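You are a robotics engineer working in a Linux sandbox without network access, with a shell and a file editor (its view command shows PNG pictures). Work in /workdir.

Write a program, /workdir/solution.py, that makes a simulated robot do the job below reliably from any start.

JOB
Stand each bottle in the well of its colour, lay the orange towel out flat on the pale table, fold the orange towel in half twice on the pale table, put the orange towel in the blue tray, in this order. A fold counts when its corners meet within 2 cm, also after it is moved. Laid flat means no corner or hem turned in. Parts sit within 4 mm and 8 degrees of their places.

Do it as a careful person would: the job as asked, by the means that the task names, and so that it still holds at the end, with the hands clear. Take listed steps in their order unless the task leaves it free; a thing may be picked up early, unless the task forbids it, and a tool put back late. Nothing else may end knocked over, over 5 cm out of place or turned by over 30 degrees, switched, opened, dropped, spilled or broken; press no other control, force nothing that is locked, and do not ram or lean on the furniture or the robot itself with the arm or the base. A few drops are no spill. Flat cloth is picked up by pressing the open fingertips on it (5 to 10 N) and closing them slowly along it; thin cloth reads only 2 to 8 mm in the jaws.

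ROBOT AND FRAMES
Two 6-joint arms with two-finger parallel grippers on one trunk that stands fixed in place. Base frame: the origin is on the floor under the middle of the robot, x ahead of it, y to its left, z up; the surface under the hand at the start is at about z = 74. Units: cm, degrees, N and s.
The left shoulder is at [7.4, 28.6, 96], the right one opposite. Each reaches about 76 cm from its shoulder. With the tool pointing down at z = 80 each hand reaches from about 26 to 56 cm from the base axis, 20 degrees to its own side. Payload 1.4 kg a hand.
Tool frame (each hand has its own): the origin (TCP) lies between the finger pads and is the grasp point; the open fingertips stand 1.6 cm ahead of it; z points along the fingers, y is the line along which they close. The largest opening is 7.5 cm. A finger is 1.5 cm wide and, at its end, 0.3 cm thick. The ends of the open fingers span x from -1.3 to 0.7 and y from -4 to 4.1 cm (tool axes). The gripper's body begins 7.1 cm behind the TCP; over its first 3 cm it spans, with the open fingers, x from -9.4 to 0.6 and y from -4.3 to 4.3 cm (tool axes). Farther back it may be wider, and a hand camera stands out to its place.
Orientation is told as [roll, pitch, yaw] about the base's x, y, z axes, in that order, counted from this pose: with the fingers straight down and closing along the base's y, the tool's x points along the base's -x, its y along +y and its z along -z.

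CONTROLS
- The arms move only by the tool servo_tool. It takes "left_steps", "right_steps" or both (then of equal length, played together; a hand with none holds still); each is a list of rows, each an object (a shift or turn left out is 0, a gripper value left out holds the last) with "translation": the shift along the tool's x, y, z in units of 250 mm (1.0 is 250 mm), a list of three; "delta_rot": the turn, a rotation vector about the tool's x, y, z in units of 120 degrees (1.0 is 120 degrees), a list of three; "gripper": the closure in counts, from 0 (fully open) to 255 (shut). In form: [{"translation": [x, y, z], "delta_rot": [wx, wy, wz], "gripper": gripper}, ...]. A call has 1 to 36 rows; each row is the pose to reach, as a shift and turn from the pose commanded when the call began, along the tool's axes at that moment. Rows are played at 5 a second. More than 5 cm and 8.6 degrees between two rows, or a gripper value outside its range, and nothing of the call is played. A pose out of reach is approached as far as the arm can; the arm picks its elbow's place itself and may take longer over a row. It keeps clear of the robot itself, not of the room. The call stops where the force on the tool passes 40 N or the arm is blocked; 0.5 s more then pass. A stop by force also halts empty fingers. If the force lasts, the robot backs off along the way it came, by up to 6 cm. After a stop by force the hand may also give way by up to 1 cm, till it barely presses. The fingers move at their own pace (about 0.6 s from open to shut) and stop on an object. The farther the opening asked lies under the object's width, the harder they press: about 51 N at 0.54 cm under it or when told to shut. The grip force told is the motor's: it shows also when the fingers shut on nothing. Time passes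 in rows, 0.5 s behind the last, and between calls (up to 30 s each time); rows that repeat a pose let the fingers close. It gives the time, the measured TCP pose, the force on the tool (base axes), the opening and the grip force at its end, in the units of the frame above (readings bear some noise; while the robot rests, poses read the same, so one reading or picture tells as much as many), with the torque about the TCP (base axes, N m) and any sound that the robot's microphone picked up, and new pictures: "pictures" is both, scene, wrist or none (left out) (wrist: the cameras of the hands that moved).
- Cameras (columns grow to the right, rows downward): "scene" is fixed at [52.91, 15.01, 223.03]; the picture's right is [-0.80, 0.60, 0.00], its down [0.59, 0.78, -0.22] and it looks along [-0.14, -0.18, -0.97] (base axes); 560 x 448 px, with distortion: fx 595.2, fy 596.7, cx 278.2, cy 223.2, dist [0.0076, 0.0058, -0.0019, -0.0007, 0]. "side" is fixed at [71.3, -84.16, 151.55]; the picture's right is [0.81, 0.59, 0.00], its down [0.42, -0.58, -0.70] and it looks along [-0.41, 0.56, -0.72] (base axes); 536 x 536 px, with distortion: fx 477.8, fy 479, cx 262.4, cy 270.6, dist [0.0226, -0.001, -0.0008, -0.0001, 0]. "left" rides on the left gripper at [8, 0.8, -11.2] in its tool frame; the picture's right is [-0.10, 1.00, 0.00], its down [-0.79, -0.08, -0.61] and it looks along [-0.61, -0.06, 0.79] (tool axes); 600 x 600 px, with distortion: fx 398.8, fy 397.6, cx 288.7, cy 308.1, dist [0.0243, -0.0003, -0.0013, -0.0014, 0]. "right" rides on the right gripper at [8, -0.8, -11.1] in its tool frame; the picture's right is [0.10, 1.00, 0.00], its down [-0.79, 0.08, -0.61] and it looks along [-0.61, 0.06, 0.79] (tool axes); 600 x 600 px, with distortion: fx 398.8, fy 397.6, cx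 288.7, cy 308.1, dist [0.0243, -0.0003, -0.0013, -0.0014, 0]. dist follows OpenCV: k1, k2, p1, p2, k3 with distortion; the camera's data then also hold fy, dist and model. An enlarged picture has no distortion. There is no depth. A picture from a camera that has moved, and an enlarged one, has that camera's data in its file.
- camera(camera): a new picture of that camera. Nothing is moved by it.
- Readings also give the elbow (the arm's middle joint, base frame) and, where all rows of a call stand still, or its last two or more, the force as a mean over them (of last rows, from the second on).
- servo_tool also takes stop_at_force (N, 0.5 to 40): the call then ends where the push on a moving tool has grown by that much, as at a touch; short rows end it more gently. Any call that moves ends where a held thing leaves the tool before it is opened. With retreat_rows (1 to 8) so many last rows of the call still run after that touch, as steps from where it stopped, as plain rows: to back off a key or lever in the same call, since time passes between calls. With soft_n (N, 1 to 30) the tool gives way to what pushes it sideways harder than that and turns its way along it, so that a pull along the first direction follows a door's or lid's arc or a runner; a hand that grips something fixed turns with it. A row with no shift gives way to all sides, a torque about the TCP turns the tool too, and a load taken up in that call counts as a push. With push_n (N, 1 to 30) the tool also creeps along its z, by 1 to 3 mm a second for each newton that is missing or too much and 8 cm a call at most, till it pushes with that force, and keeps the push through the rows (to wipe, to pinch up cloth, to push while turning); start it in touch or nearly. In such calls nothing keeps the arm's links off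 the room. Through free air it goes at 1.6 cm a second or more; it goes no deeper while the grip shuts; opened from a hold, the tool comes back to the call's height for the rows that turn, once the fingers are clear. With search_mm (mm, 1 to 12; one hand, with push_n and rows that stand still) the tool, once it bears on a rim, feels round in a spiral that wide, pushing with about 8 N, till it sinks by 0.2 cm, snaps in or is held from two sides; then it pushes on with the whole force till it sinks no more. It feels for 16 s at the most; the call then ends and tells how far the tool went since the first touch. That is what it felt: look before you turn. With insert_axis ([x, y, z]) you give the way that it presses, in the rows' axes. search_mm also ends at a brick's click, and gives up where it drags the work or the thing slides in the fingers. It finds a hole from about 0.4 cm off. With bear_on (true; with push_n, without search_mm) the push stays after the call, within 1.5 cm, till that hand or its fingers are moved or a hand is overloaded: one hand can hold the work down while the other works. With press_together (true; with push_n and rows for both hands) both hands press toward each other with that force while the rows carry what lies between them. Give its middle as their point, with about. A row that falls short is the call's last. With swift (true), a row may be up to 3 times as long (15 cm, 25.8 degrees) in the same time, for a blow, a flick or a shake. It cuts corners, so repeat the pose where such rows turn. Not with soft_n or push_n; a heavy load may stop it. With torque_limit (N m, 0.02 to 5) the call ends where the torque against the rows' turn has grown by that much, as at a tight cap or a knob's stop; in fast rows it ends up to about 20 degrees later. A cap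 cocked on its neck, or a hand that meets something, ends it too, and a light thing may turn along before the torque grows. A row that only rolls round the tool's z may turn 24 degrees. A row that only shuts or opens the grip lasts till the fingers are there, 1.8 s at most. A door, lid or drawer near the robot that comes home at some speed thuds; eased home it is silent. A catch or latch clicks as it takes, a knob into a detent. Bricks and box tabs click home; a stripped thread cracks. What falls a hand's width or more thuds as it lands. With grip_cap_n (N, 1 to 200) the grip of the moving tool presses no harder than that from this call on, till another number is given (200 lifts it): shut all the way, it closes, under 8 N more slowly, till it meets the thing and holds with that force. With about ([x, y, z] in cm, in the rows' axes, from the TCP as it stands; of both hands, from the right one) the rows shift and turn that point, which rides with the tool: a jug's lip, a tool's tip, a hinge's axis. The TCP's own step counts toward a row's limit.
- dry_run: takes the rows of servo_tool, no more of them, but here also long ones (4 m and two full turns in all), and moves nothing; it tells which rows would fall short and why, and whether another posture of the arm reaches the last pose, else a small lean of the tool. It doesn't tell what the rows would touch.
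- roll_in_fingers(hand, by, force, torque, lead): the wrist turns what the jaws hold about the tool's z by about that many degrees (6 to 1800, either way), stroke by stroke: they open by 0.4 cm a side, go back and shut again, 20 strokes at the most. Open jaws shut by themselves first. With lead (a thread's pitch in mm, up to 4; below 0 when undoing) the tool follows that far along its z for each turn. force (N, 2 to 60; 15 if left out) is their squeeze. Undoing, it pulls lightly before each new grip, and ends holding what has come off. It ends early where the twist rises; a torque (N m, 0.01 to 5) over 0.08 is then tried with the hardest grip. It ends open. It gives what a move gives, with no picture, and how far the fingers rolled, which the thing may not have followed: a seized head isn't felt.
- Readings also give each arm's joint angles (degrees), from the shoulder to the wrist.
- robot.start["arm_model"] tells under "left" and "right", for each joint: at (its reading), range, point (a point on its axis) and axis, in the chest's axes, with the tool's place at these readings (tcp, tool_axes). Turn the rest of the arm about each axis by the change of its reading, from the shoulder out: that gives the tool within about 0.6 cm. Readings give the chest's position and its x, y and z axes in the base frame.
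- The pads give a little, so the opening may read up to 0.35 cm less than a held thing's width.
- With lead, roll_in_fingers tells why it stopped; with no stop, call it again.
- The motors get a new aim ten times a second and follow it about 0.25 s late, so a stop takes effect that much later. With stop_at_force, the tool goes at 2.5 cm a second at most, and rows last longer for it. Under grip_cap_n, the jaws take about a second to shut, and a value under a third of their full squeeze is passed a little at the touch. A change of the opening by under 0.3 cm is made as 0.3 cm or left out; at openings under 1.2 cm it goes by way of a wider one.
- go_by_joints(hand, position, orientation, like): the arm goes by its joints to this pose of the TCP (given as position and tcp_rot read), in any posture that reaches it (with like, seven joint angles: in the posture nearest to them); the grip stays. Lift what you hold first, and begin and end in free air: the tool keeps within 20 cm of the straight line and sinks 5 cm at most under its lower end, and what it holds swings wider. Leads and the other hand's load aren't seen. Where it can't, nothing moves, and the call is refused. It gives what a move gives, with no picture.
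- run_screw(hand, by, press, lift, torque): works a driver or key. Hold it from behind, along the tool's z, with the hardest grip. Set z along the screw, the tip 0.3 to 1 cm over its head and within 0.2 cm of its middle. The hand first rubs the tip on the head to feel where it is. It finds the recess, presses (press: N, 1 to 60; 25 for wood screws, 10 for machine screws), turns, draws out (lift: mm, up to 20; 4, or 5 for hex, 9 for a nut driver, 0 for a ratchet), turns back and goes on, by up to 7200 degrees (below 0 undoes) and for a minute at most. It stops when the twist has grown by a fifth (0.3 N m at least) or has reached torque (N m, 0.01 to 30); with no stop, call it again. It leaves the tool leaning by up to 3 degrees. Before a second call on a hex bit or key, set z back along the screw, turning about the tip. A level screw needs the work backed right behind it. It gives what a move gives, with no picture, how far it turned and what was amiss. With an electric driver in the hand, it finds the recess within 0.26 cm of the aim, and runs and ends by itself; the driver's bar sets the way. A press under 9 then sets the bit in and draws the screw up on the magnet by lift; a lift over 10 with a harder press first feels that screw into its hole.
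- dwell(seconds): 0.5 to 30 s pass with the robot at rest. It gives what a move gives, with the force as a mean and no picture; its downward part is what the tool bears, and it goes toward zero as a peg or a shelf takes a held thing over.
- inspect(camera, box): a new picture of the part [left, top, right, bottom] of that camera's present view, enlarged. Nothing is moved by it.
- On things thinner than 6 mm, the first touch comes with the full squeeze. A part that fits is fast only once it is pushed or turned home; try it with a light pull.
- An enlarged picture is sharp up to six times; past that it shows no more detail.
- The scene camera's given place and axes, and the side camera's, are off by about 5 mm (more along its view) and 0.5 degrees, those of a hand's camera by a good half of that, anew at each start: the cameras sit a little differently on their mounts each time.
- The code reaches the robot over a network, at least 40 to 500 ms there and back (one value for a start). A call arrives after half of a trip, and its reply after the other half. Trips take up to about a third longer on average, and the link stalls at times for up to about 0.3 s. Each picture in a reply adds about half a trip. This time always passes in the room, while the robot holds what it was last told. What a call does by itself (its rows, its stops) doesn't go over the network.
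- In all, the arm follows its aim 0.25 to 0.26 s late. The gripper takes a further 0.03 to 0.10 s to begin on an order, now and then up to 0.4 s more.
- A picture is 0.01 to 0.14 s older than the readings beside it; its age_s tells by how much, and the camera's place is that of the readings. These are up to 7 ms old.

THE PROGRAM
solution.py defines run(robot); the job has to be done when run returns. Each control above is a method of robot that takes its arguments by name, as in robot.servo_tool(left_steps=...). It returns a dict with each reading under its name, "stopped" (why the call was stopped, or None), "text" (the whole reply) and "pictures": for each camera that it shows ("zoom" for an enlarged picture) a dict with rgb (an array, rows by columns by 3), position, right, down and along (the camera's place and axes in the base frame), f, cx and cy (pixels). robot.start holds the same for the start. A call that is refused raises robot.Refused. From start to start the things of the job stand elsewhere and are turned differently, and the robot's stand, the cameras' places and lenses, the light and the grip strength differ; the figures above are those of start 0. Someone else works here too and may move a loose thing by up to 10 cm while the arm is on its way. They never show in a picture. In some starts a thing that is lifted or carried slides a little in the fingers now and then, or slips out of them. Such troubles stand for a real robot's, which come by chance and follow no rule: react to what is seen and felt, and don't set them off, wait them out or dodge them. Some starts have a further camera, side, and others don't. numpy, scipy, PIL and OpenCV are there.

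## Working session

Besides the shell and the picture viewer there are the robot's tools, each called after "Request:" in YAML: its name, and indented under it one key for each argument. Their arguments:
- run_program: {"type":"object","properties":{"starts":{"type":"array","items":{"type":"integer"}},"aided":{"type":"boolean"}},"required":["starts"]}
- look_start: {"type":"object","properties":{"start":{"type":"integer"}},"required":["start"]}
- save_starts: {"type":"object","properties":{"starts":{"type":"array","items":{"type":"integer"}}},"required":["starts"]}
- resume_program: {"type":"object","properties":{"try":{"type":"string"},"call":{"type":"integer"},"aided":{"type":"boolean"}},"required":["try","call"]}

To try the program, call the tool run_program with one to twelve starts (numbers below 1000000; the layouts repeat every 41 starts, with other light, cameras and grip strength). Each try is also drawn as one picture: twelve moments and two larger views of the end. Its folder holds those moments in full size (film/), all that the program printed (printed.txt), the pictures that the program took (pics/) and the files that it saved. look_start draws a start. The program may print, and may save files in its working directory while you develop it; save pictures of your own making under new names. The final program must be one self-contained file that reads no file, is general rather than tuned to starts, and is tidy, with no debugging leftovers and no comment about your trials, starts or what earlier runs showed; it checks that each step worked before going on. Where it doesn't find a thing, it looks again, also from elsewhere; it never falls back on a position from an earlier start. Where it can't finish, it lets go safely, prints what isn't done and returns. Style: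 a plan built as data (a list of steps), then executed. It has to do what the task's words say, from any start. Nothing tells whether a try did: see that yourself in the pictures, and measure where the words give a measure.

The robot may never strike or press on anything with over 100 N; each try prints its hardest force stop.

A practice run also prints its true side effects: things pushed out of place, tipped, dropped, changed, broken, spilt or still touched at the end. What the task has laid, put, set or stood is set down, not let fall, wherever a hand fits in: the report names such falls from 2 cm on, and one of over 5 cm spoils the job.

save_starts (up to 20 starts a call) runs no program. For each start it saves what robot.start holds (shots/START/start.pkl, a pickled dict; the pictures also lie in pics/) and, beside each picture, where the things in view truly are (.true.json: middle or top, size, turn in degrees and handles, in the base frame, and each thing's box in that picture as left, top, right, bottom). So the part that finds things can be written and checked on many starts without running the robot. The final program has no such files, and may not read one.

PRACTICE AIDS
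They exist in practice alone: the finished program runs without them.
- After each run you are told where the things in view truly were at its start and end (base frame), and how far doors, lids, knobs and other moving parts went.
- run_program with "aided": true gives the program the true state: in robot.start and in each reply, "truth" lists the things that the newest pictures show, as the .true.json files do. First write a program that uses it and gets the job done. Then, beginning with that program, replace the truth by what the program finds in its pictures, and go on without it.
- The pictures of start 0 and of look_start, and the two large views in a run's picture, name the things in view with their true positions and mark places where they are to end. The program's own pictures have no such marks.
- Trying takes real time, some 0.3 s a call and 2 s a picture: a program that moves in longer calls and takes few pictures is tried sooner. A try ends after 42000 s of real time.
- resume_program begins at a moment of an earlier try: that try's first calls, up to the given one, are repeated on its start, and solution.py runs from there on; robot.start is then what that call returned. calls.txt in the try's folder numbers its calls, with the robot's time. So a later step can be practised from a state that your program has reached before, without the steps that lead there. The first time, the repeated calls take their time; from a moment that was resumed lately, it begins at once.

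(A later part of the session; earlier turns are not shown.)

```bash
cd /workdir && wc -l src/*.py && cat src/p8_towel.py
```

```text
     1 src/all.py
    77 src/dbg.py
    22 src/e1.py
    22 src/e2.py
    26 src/e3.py
    74 src/lib0.py
   105 src/old_p6.py
   516 src/p1_base.py
   195 src/p2_reach.py
   150 src/p3_calibrate.py
   293 src/p4_see.py
   338 src/p5_bottles.py
   157 src/p6_towel_see.py
   205 src/p7_cloth.py
   643 src/p8_towel.py
    89 src/p9_job.py
    23 src/pat.py
    13 src/res.py
    57 src/t1.py
    14 src/t10.py
    11 src/t11.py
    23 src/t12.py
    29 src/t13.py
     5 src/t14.py
     9 src/t15.py
    19 src/t16.py
     7 src/t17.py
     5 src/t18.py
     5 src/t19.py
    27 src/t2.py
    30 src/t20.py
    26 src/t21.py
    42 src/t22.py
    40 src/t23.py
    38 src/t24.py
    21 src/t25.py
    19 src/t26.py
    19 src/t27.py
    22 src/t28.py
     5 src/t29.py
    40 src/t3.py
    15 src/t30.py
    42 src/t4.py
    40 src/t5.py
    35 src/t6.py
    37 src/t7.py
    19 src/t8.py
    15 src/t9.py
     2 src/tb.py
    29 src/tcommon.py
    18 src/te.py
    30 src/tfold.py
    51 src/tl.py
     6 src/tp.py
     2 src/tt.py
     2 src/tv.py
     7 src/var.py
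  3812 total
# ---------------------------------------------------------------- laying the towel flat

WORK_AREA = Grid((17, -62), (70, 16), 4)
HIGH_REACH = 73.8


def survey_tray(rig, room):
    for _ in range(3):
        view = rig.look(TABLE.corners())
        with contextlib.suppress(Trouble):
            room.tray = find_tray(view, behind_arms(rig, view.table_points()))
            break
    return view


def survey_towel(rig, room, height=LAYER):
    """With the arms out of the way, find the tray and the towel's outline, and check the bottles."""
    raise_hands(rig, room.obstacles())
    clear_view(rig, np.vstack([*WORK_AREA.points(), placed(room.holder.pose, WELLS + 5 * UP)]),
               room.obstacles())
    view, hidden = survey_tray(rig, room), partial(behind_arms, rig)
    rough = find_towel(view, hidden).points[::8]
    room.towel = find_towel(rig.look(np.vstack([rough + way for way in circle(3, count=8)])),
                            hidden, height)
    dbg_towel(room)  #dbg
    if not all(shows_seated(view, room, colour) for colour in filter(room.seated, COLOURS)):
        dbg("RESURVEY")  #dbg
        room.bottles = {}
        survey_bench(rig, room)


def plan_lane(obstacles):
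    """The room beside the flat towel where it fits best, and the frame of its near edge there."""
    x, y, facing = combinations((23, 25, 27), np.arange(-24, 3, 0.5), range(-16, 17, 4))
    x += abs(facing) / 5
    hems = at_height(combinations(np.linspace(-3, 48, 35), TOWEL_WIDTH * np.r_[-0.5, 0.5]).T, 0)
    points = at_height(np.c_[x, y], BOARD_Z)[:, None] + hems @ turn_by(-facing[:, None] * UP)
    gap = np.min([box_distance(box, at_height(points, box.pose.p[2])).min(1) for box in obstacles], 0)
    best = np.argmin(np.maximum(6 - gap, 0) ** 2 + 99 * (gap < -0.4) + ((x - 23) / 2) ** 2
                     + ((y + 5) / 8) ** 2 + (facing / 8) ** 2)
    return gap[best], frame([x[best], y[best], TABLE_Z], facing[best])


def push_tray(rig, room, by):
    """Push the tray's outer wall: from within to move it aside, and from without to bring it back."""
    before, obstacles = room.tray.p, room.obstacles(but=["tray"])
    wall = -TRAY_SIZE[1] / 2 + 0.2 + 0.9 * np.sign(by)
    tips = placed(room.tray, [[0, wall + 2 * np.sign(by), 2], [0, wall - by, 2]])
    yaw, lean = combinations(bearing(room.tray.R[:, 1]) - np.r_[0, 180], range(-24, 25, 8))[..., None]
    ways = tip_pose(tips, attitude(yaw + [0, 0], lean))
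    cost = (lean[:, 0] / 10) ** 2 + awkwardness(rig, "right", ways, obstacles, 7.0).max(1)
    cost += awkwardness(rig, "right", aloft(chosen(ways, np.s_[:, 0])), obstacles, 7.0)
    dbg("push tray", by, cost.min(), yaw[cost.argmin()], lean[cost.argmin()])  #dbg
    if np.isinf(cost.min()):
        raise Trouble("the tray's wall is out of reach")
    start, end = (chosen(ways, (cost.argmin(), k)) for k in (0, 1))
    hover(rig, {"right": start}, room.obstacles(), 7.0)
    rig.go("right", start, stop_at_force=12)
    room.tray_shift += by
    rig.move({"right": [end, shifted(end, unit(start.p - end.p))]}, speed=5)
    rig.move({"right": [shifted(rig.arms["right"].aim, 4 * UP)]})
    survey_towel(rig, room)
    dbg("tray moved", (before - room.tray.p) @ room.tray.R)  #dbg
    room.tray_shift += np.clip((before - room.tray.p) @ room.tray.R[:, 1] / by - 1, -1, 0.3) * by


def spare_room(room, by=0.0):
    """The room beside the flat towel if the tray is moved aside by so much."""
    tray = slab(shifted(room.tray, -by * room.tray.R[:, 1]), TRAY_SIZE, 0.5)
    return plan_lane(room.obstacles(but=["tray"]) + [tray])[0]


def make_room(rig, room):
    """Move the tray aside as far as the towel needs, over bare table only."""
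    need = next((by for by in (3, 4.5, 6, 7.5, 9) if spare_room(room, by) > 4.3), 10)
    beyond = TRAY_SIZE[1] / 2 + np.arange(3.0, need + 2)
    rows = placed(room.tray, at_height(combinations(-beyond, range(-17, 18))[::-1].T, 0))
    clear_view(rig, rows, room.obstacles())
    view = rig.look(rows)
    taken = (sample(wooden(view), view.pixel(rows)) < 0.5) & view.shows(rows, 2) & ~behind_arms(rig, rows)
    blocked = beyond[taken.reshape(len(beyond), -1).mean(1) > 0.15] - TRAY_SIZE[1] / 2
    dbg("make room", need, taken.reshape(len(beyond), -1).mean(1))  #dbg
    by = np.min(blocked - 1.5, initial=need)
    if by < 1:
        raise Trouble("there is no bare table beside the tray")
    push_tray(rig, room, by)


def confirm_towel(rig, room, hand, point):
    """Make sure, by the camera of a hovering hand, that the towel still lies as it did at this point."""
    view, loop = rig.hand_view(hand), room.towel.points
    inward = unit(np.cross(UP, np.roll(loop, -8, 0) - np.roll(loop, 8, 0)))
    near = norm((loop - point)[:, :2]) < 9
    bare = wooden(view) & (tint(view)[..., 0] < 0.24)
    cloth = coloured(view, "orange") & (view.rgb[..., 0] > 110)
    for depth, wrong in ((2.5, bare), (-2.5, cloth)):
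        probes = np.array([at_height(loop + depth * inward, z)[near] for z in (TABLE_Z, point[2])])
        seen = view.shows(probes).all(0)
        dbg("confirm", hand, depth, seen.sum(), np.sum(sample(wrong, view.pixel(probes)).min(0) > 0.5))  #dbg
        if np.sum(sample(wrong, view.pixel(probes)).min(0) > 0.5) > 0.3 * seen.sum() + 3:
            raise Trouble("the towel is not where it was")


def take_corners(rig, room, corners, pinches, then, freedom):
    """Pinch up two corners of the towel; gives the hands' poses, and the points that they pinned."""
    cost, poses = plan_pinches(rig, pinches, room.obstacles(), freedom, then, play=3.3 * freedom)
    dbg("take corners", cost, {h: (yaw_of(p.R).round(), p.R[:, 2]) for h, p in poses.items()})  #dbg
    if np.isinf(cost):
        raise Trouble("the towel's corners are out of reach")
    hover(rig, poses, room.obstacles(), pinches["left"].opening)
    for hand, corner in zip(HANDS, corners):
        confirm_towel(rig, room, hand, at_height(corner, pinches[hand].anchor[2] + 0.8))
    pinned = pinch_cloth(rig, pinches, poses)
    dbg_hold(rig)  #dbg
    return poses, pinned


def corner_pairs(outline):
    """Pairs of a left and a right corner, the likeliest ends of a near, short edge first."""
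    pairs = []
    for left, right in itertools.permutations(find_corners(outline), 2):
        line, apart = edge_between(left.point, right.point), norm(left.point - right.point)
        facing = abs(bearing(line.R[:, 0]))
        if facing < 100 and 9 < apart < 36:
            cloth = local(line, outline.points)[:, 0]
            doubt = (np.sqrt(min(left.flaw, 16)) + np.sqrt(min(right.flaw, 16))
                     + max(facing - 30, 0) / 10 + line.p[0] / 4 + min(-cloth.min(), cloth.max()) / 3
                     + abs(apart - TOWEL_WIDTH) / (4 if apart < TOWEL_WIDTH else 2))
            pairs.append((doubt, left, right))
    return [pair[1:] for pair in sorted(pairs, key=lambda pair: pair[0])]


def open_edge(outline):
    """The left and right end of a short edge that lies open toward the robot, if there is one."""
    if area_within(outline.points) < 0.5 * TOWEL_LENGTH * TOWEL_WIDTH:
        return None
    for left, right in corner_pairs(outline):
        facing = bearing(left.point - right.point) - 90
        if (abs(norm(left.point - right.point) - TOWEL_WIDTH + 0.8) < 1.8 and abs(facing) < 45
                and all(corner.flaw < 6 and abs(wrapped(bearing(corner.inward) - facing + 45 * side)) < 20
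                        for corner, side in ((left, 1), (right, -1)))):
            return left.point, right.point
    return None


def tip_pinches(outline, tip, depth):
    """Pinches at a tip of the towel, and beside it in case it lies against something."""
    for steps in (0, 10, -10, 20, -20):
        loop = np.roll(outline.points, -norm(outline.points - tip).argmin() - steps, 0)
        inward = unit(np.cross(UP, loop[10] - loop[-10]))
        yield Pinch(loop[0] + depth * inward + 1.4 * UP, bearing(inward), 6.2, 8.0 if depth < 6.2 else 3.0)


def take_tip(rig, room, lane, hands, tips, depth=4.3):
    """Pinch up the first of these tips that is in reach; gives the hand and its yaw to the cloth."""
    for tip, hand in itertools.product(tips, hands):
        later = Pose(placed(lane, [15, 12 * HANDS[hand], 10]), lane.R @ turn("z", -18 * HANDS[hand]))
        for pinch in tip_pinches(room.towel, tip, depth + 0.5 * (room.misses % 3)):
            then = {hand: joined(later, inverted(frame(pinch.anchor, pinch.inward)))}
            # Only one way round leaves the wrist the turn that it needs to hang the towel up.
            cost, poses = plan_pinches(rig, {hand: pinch}, room.obstacles(), 12, then, [90 * HANDS[hand]])
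            dbg("tip", hand, pinch.anchor, round(pinch.inward), cost)  #dbg
            if np.isfinite(cost):
                hover(rig, poses, room.obstacles(), pinch.opening)
                room.misses += 1
                pinch_cloth(rig, {hand: pinch}, poses)
                room.misses = 0
                return hand, yaw_to_cloth(pinch, poses[hand])
    raise Trouble("no tip of the towel is in reach")


def tips_near(outline, spot, spread):
    """The outline's tips, those first that are likeliest the corner which is looked for at a spot."""
    return [corner.point for corner in sorted(find_corners(outline), key=lambda corner: (
        norm(corner.point - spot) / spread + np.sqrt(min(corner.flaw, 25))))]


# The yaw of a hand to cloth that it caught from below, and that so leaves it on its camera's side.
CAUGHT = 180
HANG_HEIGHT = 67.0
# The places (back, down) from which a hand comes to catch the hanging towel's end.
CATCHING = [(9, 2.5), (6, 2.5), (3, 2.5), (-0.3, 2.5), (-0.3, 0)]


def hang(rig, room, lane, hand, yaw):
    """Let the towel hang from one hand alone, high over the lane."""
    other = opposite(hand)
    if rig.arms[other].opening < 3:
        rig.set_jaws([other], FULL_OPENING, rest=2)
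    raise_hands(rig, room.obstacles(), [other])
    make_way(rig, other, room.obstacles() + [hanging_room(rig, hand)])
    over = partial(station, {hand: yaw}, Pose(lane.p * [1, 0.55, 1], lane.R), 15)
    halfway = (rig.arms[hand].tip[2] - TABLE_Z + HANG_HEIGHT) / 2
    carry(rig, [over(halfway, 0, -110, 60, 45), over(HANG_HEIGHT, 0, -180, 40, 90)], room.obstacles(), speed=18)


def hanging_room(rig, hand):
    return Box(frame(rig.arms[hand].tip - 28 * UP, 0), 16 * UP, 9.0)


def level_poses(rig, hand, point, obstacles, places, lean, roll, dislike):
    """Nearly level poses that face a point from these places (back, down).

    dislike gives the cost of the bearing that they face.
    """
    yaw, more, twist = combinations(range(-140, 141, 10), (-20, -13, -6, 0, 6), (-30, -15, 0, 15, 30))
    R = attitude(yaw, lean + more) @ turn_by(np.outer(roll + twist, UP))
    poses = [Pose(point - back * heading(yaw) - down * UP, R) for back, down in places]
    motion = norm(inverse(hand, poses[0]) - inverse(hand, rig.arms[hand].aim))
    obstacles, other = obstacles + [PLATE_BERTH, ball(shoulder(hand), 8.5)], rig.arms[opposite(hand)].aim
    cost = dislike(yaw) + (more / 12) ** 2 + (twist / 25) ** 2 + (motion / 150) ** 2 + np.max(
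        [awkwardness(rig, hand, pose, obstacles, FULL_OPENING, other) for pose in poses], axis=0)
    k = cost.argmin(); dbg("level pose", hand, point, yaw[k], lean + more[k], roll + twist[k], cost[k])  #dbg
    if np.isinf(cost.min()):
        raise Trouble("the hanging towel's end is out of reach")
    return [chosen(pose, cost.argmin()) for pose in poses]


def find_lowest(rig, room, hand):
    """The lowest point of the hanging towel, as a hand's camera sees it from two sides at its level."""
    top, obstacles = rig.arms[opposite(hand)].tip, room.obstacles()
    lowest, sights, barred = top - 49 * UP, [], []

    def tried_already(yaw):
        return sum((np.maximum(45 - abs(wrapped(yaw - bearing(way))), 0) / 12) ** 2
                   for way in barred + [ray for _, ray in sights[-1:]])

    for _ in range(6):
        pose, = level_poses(rig, hand, lowest, obstacles, [(15, -4)], 72, 0, tried_already)
        try:
            approach(rig, {hand: pose}, obstacles + [hanging_room(rig, opposite(hand))],
                     opening=FULL_OPENING, rest=1)
        except Trouble:
            dbg("BARRED", sys.exc_info()[1])  #dbg
            barred.append(pose.R[:, 2])
            continue
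        sight = sight_lowest(rig.hand_view(hand))
        if not sight:
            lowest = top + 0.75 * (lowest - top)
        elif abs(sight[1][2]) > 0.22:
            lowest = lowest + 0.7 * (crossing([sight], lowest)[0] - lowest)
        else:
            sights = sights[-1:] + [sight]
            lowest, miss = crossing(sights, lowest)
            dbg("lowest", lowest - top, miss, sight[1]); dbg("     ", *_true_towel())  #dbg
            if sights[0][1] @ sight[1] < 0.95 and miss < 1.3 and norm((lowest - top)[:2]) < 16:
                return lowest
        lowest = top + np.clip(lowest - top, [-10, -10, -55], [10, 10, -22])
    raise Trouble("the hanging towel's end cannot be made out")


def catch_lowest(rig, room, hand):
    """Take the lowest point of the hanging towel, which is always a corner.

    The hand comes from its own side, so that the towel does not wind round its arm later, and
    with its camera up, so that its slanting fingers reach no cloth higher up.
    """
    top, obstacles = rig.arms[opposite(hand)].tip, room.obstacles()
    for attempt in range(3):
        goal = find_lowest(rig, room, hand) + (1.9 + 0.7 * attempt) * UP
        start, *way = level_poses(rig, hand, goal, obstacles, CATCHING, 80, 180,
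                                  lambda yaw: heading(yaw) @ (goal - top) / 4 + 3 * (HANDS[hand] * yaw > -45))
        approach(rig, {hand: start}, obstacles + [hanging_room(rig, opposite(hand))])
        rig.go(hand, *way, speed=14)
        if PICS: rig.hand_view(hand)  #dbg
        rig.set_jaws([hand], 0.0)
        for _ in range(3):
< truncated lines 327-407 >
...yaw)
        catch_lowest(rig, room, low)
        diagonal = hand_span(rig) > 43.5
        tip_over(rig, room, lane, yaws, high)
        if diagonal:
            yaws[low] = exchange_corner(rig, room, lane, yaws, low)
            span = stretch(rig, room, lane, yaws)
            if 20.5 < span < 31.5:
                return yaws, span
        else:
            high, yaw = trail_corner(rig, room, lane, low)
    raise Trouble("no short edge of the towel came to hand")


def shake_out(rig, room, lane, yaws, span):
    """Lay the hanging towel away from the robot, so that its free end lies open."""
    for speed, rest, places in LAYING_AWAY:
        carry(rig, [station(yaws, lane, *place, span, 0, 60) for place in places], room.obstacles(),
              speed=speed, rest=rest)
    let_go(rig, dict.fromkeys(yaws, -lane.R[:, 0]), room.obstacles())


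def hand_span(rig):
    return norm(rig.arms["left"].tip - rig.arms["right"].tip)


def lift_edge(rig, room, lane, corners):
    """Lift the towel by the corners of its near edge; gives the hands' yaws, and their span when taut."""
    line, pinches, then = edge_between(*corners), {}, {}
    for (hand, side), corner in zip(HANDS.items(), corners):
        anchor = corner + line.R @ [3.5, -2.7 * side, LAYER]
        pinches[hand] = Pinch(anchor, bearing(line.R[:, 0]) - side * SPLAY, 5.8, 1.5)
        end = Pose(placed(lane, local(line, anchor) + 3 * UP), lane.R)
        then[hand] = joined(end, inverted(Pose(anchor, line.R)))
    poses, pinned = take_corners(rig, room, corners, pinches, then, 6)
    yaws = {hand: yaw_to_cloth(pinches[hand], poses[hand]) for hand in HANDS}
    span = TOWEL_WIDTH + 0.8 - (corners[0] - pinned["left"] + pinned["right"] - corners[1]) @ line.R[:, 1]
    carry(rig, [station(yaws, line, 4, 9, span, -SPLAY, 30), station(yaws, line, 8, 28, span, -SPLAY / 2, 45)],
          room.obstacles(), speed=16)
    return yaws, span


def draw_out(rig, room, lane, yaws, span):
    """Set the hanging towel's free end down far away, and draw the rest back to the robot."""
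    over, obstacles = partial(station, yaws, lane), room.obstacles()
    reach = next(ahead for ahead in np.arange(52, 0, -0.5) if all(
        norm((placed(lane, [ahead, side * span / 2, 0]) - shoulder(hand))[:2]) < HIGH_REACH
        for hand, side in HANDS.items()))
    carry(rig, [over(26, 47, span, 0, 60), over(reach, 45.5, span, 0, 60)], obstacles, speed=16, rest=4)
    carry(rig, [over(reach - back, height, span, 0, 60) for back, height in ((0, 43.3), (3, 41.3), (7, 38.5))],
          obstacles, speed=6)
    carry(rig, [over(reach - 19, 27, span, -10, 45), over(max(reach - 30, 14), 16, span, -20, 30),
                over(9.3, 7, span, -SPLAY, 20), over(3.4, 1.6, span, -SPLAY, 15)],
          obstacles + [PLATE_BERTH._replace(rounding=3.8)], speed=11)
    dbg_hold(rig)  #dbg
    let_go(rig, {hand: -lane.R @ heading(-side * SPLAY) for hand, side in HANDS.items()},
           obstacles, (0.7, 1.8))


def flatten_towel(rig, room):
    """Hanging free opens one end of the towel, so it is laid out one way and then the other."""
    lane, edge = plan_lane(room.obstacles())[1], room.laid != "folded" and open_edge(room.towel)
    room.tries["edge"] += 1
    if edge and room.tries["edge"] == 2:
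        slide_towel(rig, room, edge_between(*edge), 0, [6],
                    [((5, aside), (5, -aside)) for aside in (11, 9)])
        survey_towel(rig, room)
        return
    if edge and room.tries["edge"] < 5:
        yaws, span = lift_edge(rig, room, lane, edge)
        lay_out = draw_out if room.laid is shake_out else shake_out
    else:
        unfolding, room.laid = room.laid == "folded", None
        yaws, span = take_short_edge(rig, room, lane, unfolding)
        lay_out = shake_out
    room.laid, room.tries["edge"] = lay_out, 0
    lay_out(rig, room, lane, yaws, span)
    dbg("LAID", lay_out.__name__)  #dbg
    survey_towel(rig, room)


def lies_flat(room):
    sharp = [corner for corner in find_corners(room.towel) if corner.flaw < 8]
    return len(sharp) == 4 and has_size(room, WHOLE_WIDTH, WHOLE_LENGTH, 1.2)


# ---------------------------------------------------------------- folding and putting away

WHOLE_LENGTH, WHOLE_WIDTH = (43.5, 46.2), (27.8, 31.6)
HALF_LENGTH, HALF_WIDTH = (20.0, 23.8), (11.5, 16.9)

# A fold lifts so many layers, with pinches (depth, opening, tilt) that are set in from the sides.
# The hands rise to the places (ahead, height) of lift, then follow arc to where the far edge is,
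# and end short of it and to its left.
Fold = namedtuple("Fold", "layers pinch insets lift arc short aside")
# The second fold leaves the inner layers too long by the way round its crease. The first one is laid
# aside by half of that, so that both pairs of corners share it.
FIRST_FOLD = Fold(1, (5.2, 6.7, 3.0), (-2.7, 2.7), [(0, 9), (-3.5, 20)],
                  [(-18, 16), (-9, 13.5), (-3, 6.5)], (0.3, 1.4), 0.25)
SECOND_FOLD = Fold(2, (4.6, 6.7, 6.5), (-2.4, 2.0), [(2, 6), (6, 8.5)],
                   [(-10, 10.5), (-5, 8.5), (-2, 4.5)], (0.2, 0.4), -0.35)
SHARES = np.linspace(0, 1, 7)
TUNE = dict(depth=5.6, aside=-3.0, splay=0, opening=7.4, tilt=15, first=12, dabs=())


def plan_slide(rig, obstacles, frames, twist, spots):
    """The cost and the hands' ways for sliding the towel through frames by two spots on it."""
    yaw, lean, later = combinations(range(-180, 180, 15), *[range(-36, 37, 12)] * 2)[..., None]
    R = attitude(yaw + SHARES * twist, lean + SHARES * (later - lean))
    ways = {hand: tip_pose(frames.p + frames.R @ at_height(spot, 2 * LAYER), R)
            for hand, spot in zip(HANDS, spots)}
    return best_pair(ways, {
        hand: (np.hypot(lean, later)[:, 0] / 30) ** 2
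        + awkwardness(rig, hand, way, obstacles, 6.0).max(1)
        + awkwardness(rig, hand, aloft(chosen(way, np.s_[:, 0])), obstacles, 6.0)
        for hand, way in ways.items()})


def slide_towel(rig, room, now, facing, places, holds, inward=0.0):
    """Press open fingers on the towel, and slide it to one of these places by one of these holds.

    It turns in the middle of the lane, if need be only part of the way, and then goes inward
    by a share of the way to the robot's middle.
    """
    obstacles, plans = room.obstacles(), []
    lane = plan_lane(obstacles)[1]
    for part, ahead, spots in itertools.product((1, 0.5), places, holds):
        twist = part * wrapped(bearing(lane.R[:, 0]) + facing - bearing(now.R[:, 0]))
        path = (np.outer(np.minimum(2 * SHARES, 1), placed(lane, [ahead, 0, 0]) - now.p)
                + np.outer(SHARES ** 3, [0, min(-inward * lane.p[1], 3) * (part == 1), 0]))
        frames = Pose(now.p + path, turn("z", SHARES * twist) @ now.R)
        plans.append(plan_slide(rig, obstacles, frames, twist, spots))
        dbg("slide", spots, twist, plans[-1][0], {h: (yaw_of(w.R)[[0, -1]], w.R[[0, -1], 2, 0]) for h, w in plans[-1][1].items()})  #dbg
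        if plans[-1][0] < 4:
            break
    cost, ways = min(plans, key=lambda plan: plan[0])
    if np.isinf(cost):
        raise Trouble("the towel cannot be slid from where it lies")
    hover(rig, {hand: chosen(way, 0) for hand, way in ways.items()}, obstacles, 6.0)
    rig.travel({hand: [chosen(way, 0)] for hand, way in ways.items()}, speed=8, loaded=True)
    rig.travel({hand: [chosen(way, k) for k in (0, 0, 0, *range(len(way.p)))]
                for hand, way in ways.items()}, speed=5, push_n=2)
    rig.move({hand: [shifted(arm.aim, 2.5 * UP)] for hand, arm in rig.arms.items()})


def turn_towel(rig, room):
    """Slide the halved towel round, so that its hems lie to the right."""
    sheet = fit_sheet(room.towel)
    facing = bearing(sheet.pose.R[:, 0]) - 90 * (sheet.sides[0] < sheet.sides[1])
    slide_towel(rig, room, frame(sheet.pose.p, facing), -95, (17.8, 15.5),
                [((-7.5, 10.5), (7.5, -10.5)), ((-8, 6), (7.5, -11.5))], 0.22)
    survey_towel(rig, room, 2 * LAYER)


def edge_pinches(fold, corners):
    """The pinches at the towel's near corners, and the motion that takes each to the fold's end."""
    near, (depth, opening, tilt), pinches, then = edge_between(*corners[:2]), fold.pinch, {}, {}
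    for hand, corner, inset, pitch in zip(HANDS, corners, fold.insets, (20, 0)):
        anchor = corner + near.R @ [depth, inset, fold.layers * LAYER]
        pinches[hand] = Pinch(anchor, bearing(near.R[:, 0]), opening, tilt)
        end = Pose(anchor + near.R @ [TOWEL_WIDTH - 2 * depth, 0, 2], near.R @ turn("y", -pitch))
        then[hand] = joined(end, inverted(Pose(anchor, near.R)))
    return pinches, then


def fold_over(rig, room, fold):
    """Lay the towel's near edge on its far one.

    The hands turn about the line between them only, or the edge would go slack and ruck up.
    """
    sheet, obstacles, height = fit_sheet(room.towel), room.obstacles(), fold.layers * LAYER
    near, width = edge_between(*sheet.corners[:2]), max(sheet.sides[0], sheet.sides[2] - 0.5)
    pinches, then = edge_pinches(fold, sheet.corners)
    poses, pinned = take_corners(rig, room, sheet.corners, pinches, then, 1.5)
    dbg("layers", [a.opening for a in rig.arms.values()], [(pinned[h] - c) @ near.R for h, c in zip(HANDS, sheet.corners)])  #dbg
    if min(arm.opening for arm in rig.arms.values()) < 0.42 * (fold.layers - 1):
        raise Trouble("a layer of the towel was left behind")
    held, span = edge_between(*pinned.values()), norm(pinned["left"] - pinned["right"]) + 0.3
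    room.laid = "folded"

    def arc(line, places):
        return [({hand: Pose(placed(line, [ahead, side * span / 2, rise]), line.R @ held.R.T @ poses[hand].R)
                  for hand, side in HANDS.items()}, 5) for ahead, rise in places]

    carry(rig, arc(held, fold.lift), obstacles, 0.03, speed=12)
    view = rig.look(placed(near, rectangle(30, 38) + [26, 0, 0]))
    far = find_far_edge(find_towel(view, partial(behind_arms, rig), height), near, sheet.sides[2] + 0.3)
    dbg("far edge", far.p, local(edge_between(*sheet.corners[[3, 2]]), far.p), bearing(far.R[:, 0]) - bearing(sheet.corners[3] - sheet.corners[2]) + 90)  #dbg
    dbg_side(rig, 18)  #dbg
    end = edge_between(*(
        placed(far, (pinned[hand] - corner) @ near.R * [-1, 1, 0] + [-short, side * width / 2 + fold.aside, 0])
        for (hand, side), corner, short in zip(HANDS.items(), sheet.corners, fold.short)))
    carry(rig, arc(end, fold.arc), obstacles, 0.03, speed=10)
    carry(rig, arc(end, [(0, 0.8 + 2 * height)]), obstacles, 0.03, speed=5)
    dbg_hold(rig, True)  #dbg
    let_go(rig, dict.fromkeys(HANDS, far.R[:, 0]), obstacles, (2.2, 3.3))
    room.packet_facing = 90.0
    survey_towel(rig, room, 2 * height)


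def lies_in_reach(rig, room, fold):
    """Whether the towel lies well for a fold; with each attempt, less is asked."""
    pinches, then = edge_pinches(fold, fit_sheet(room.towel).corners)
    room.tries[fold.layers] += 1
    dbg("in reach", fold.layers, plan_pinches(rig, pinches, room.obstacles(), 1.5, then, play=5)[0])  #dbg
    return plan_pinches(rig, pinches, room.obstacles(), 1.5, then, play=5)[0] < 12 * room.tries[fold.layers]


def halve_towel(rig, room):
    """Fold the flat towel, or first nudge it away from the robot if the hands need the room."""
    if lies_in_reach(rig, room, FIRST_FOLD):
        fold_over(rig, room, FIRST_FOLD)
    else:
        slide_towel(rig, room, fit_sheet(room.towel).pose, 0, [23.0],
                    [((ahead, 10), (ahead, -10)) for ahead in (10, 7, 4)])
        survey_towel(rig, room)


def quarter_towel(rig, room):
    if lies_in_reach(rig, room, SECOND_FOLD):
        fold_over(rig, room, SECOND_FOLD)
    else:
        turn_towel(rig, room)


def has_size(room, across, ahead, ragged=2.4):
    """Whether the towel is a neat rectangle whose sides are within these bounds."""
    sheet = fit_sheet(room.towel)
    least, most = np.transpose(2 * [across, ahead])
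    return sheet.ragged < ragged and np.all((least < sheet.sides) & (sheet.sides < most))


def is_turned(room):
    return has_size(room, HALF_LENGTH, WHOLE_WIDTH) and abs(bearing(fit_sheet(room.towel).pose.R[:, 0])) < 25


def is_halved(room):
    return has_size(room, WHOLE_WIDTH, HALF_LENGTH) or has_size(room, HALF_LENGTH, WHOLE_WIDTH)


def is_quartered(room, ragged=2.4):
    return has_size(room, HALF_LENGTH, HALF_WIDTH, ragged) or has_size(room, HALF_WIDTH, HALF_LENGTH, ragged)


def is_stowed(room):
    inside = np.all(abs(local(room.tray, room.towel.points))[:, :2] < TRAY_SIZE[:2] / 2)
    return inside and is_quartered(room, 4)


def tray_walls(tray):
    length, width, height = TRAY_SIZE
    return [slab(shifted(tray, tray.R @ [x * length / 2, y * width / 2, 0]),
                 np.array([abs(y) * length, abs(x) * width, height]) + 0.2)
            for x, y in ((1, 0), (-1, 0), (0, 1), (0, -1))]


def put_in_tray(rig, room):
    """Lift the folded towel by all its hems, and lay it along the tray toward the robot."""
    hand, obstacles, corners = "right", room.obstacles(), fit_sheet(room.towel).corners
    hems = max((edge_between(corners[k - 1], corners[k]) for k in range(4)),
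               key=lambda edge: edge.R[:, 0] @ heading(room.packet_facing))
    depth, aside = TUNE["depth"], TUNE["aside"]
    pinch = Pinch(placed(hems, [depth, aside, 3.3 * LAYER]), bearing(hems.R[:, 0]) + TUNE["splay"], TUNE["opening"], TUNE["tilt"])
    later = Pose(placed(room.tray, [-11, 0, 3]), room.tray.R)
    cost, poses = plan_pinches(rig, {hand: pinch}, obstacles, 2, {hand: joined(later, inverted(hems))})
    dbg("hems", cost, yaw_of(poses[hand].R), poses[hand].R[:, 2])  #dbg
    if np.isinf(cost):
        raise Trouble("the folded towel is out of reach")
    hover(rig, poses, obstacles, pinch.opening)
    confirm_towel(rig, room, hand, hems.p + 3 * UP)
    pinched = pinch_cloth(rig, {hand: pinch}, poses)[hand]
    dbg("layers", rig.arms[hand].opening, local(hems, pinched))  #dbg
    dbg_hold(rig, True)  #dbg

    def along(line, *places):
        return [({hand: Pose(placed(line, [ahead, aside, height]), line.R @ hems.R.T @ poses[hand].R)}, 15)
                for ahead, height in places]

    carry(rig, along(hems, (depth + 2, 11), (depth + 6, 18), (depth + 10, 25)), obstacles, speed=10)
    dbg_hold(rig, True)  #dbg
    for _ in range(3):
        tray, obstacles = room.tray, room.obstacles(but=["tray"]) + tray_walls(room.tray)
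        carry(rig, along(tray, (TUNE["first"], 25)), obstacles, speed=12)
        survey_tray(rig, room)
        if norm(room.tray.p - tray.p) < 2:
            break
    dbg_side(rig, 18)  #dbg
    first, last = TUNE["first"], depth - 14
    carry(rig, along(room.tray, (first, 19), (first - 4, 16)), obstacles, speed=5)
    dbg_side(rig, 18)  #dbg
    carry(rig, along(room.tray, (last + 8, 11), (last + 3.5, 5), (last + 2, 2.8), (last, 2.6)), obstacles, speed=6)
    dbg_hold(rig, True)  #dbg
    let_go(rig, {hand: -room.tray.R @ heading(TUNE["splay"])}, obstacles, TUNE["dabs"])
    survey_towel(rig, room, 4 * LAYER)
```

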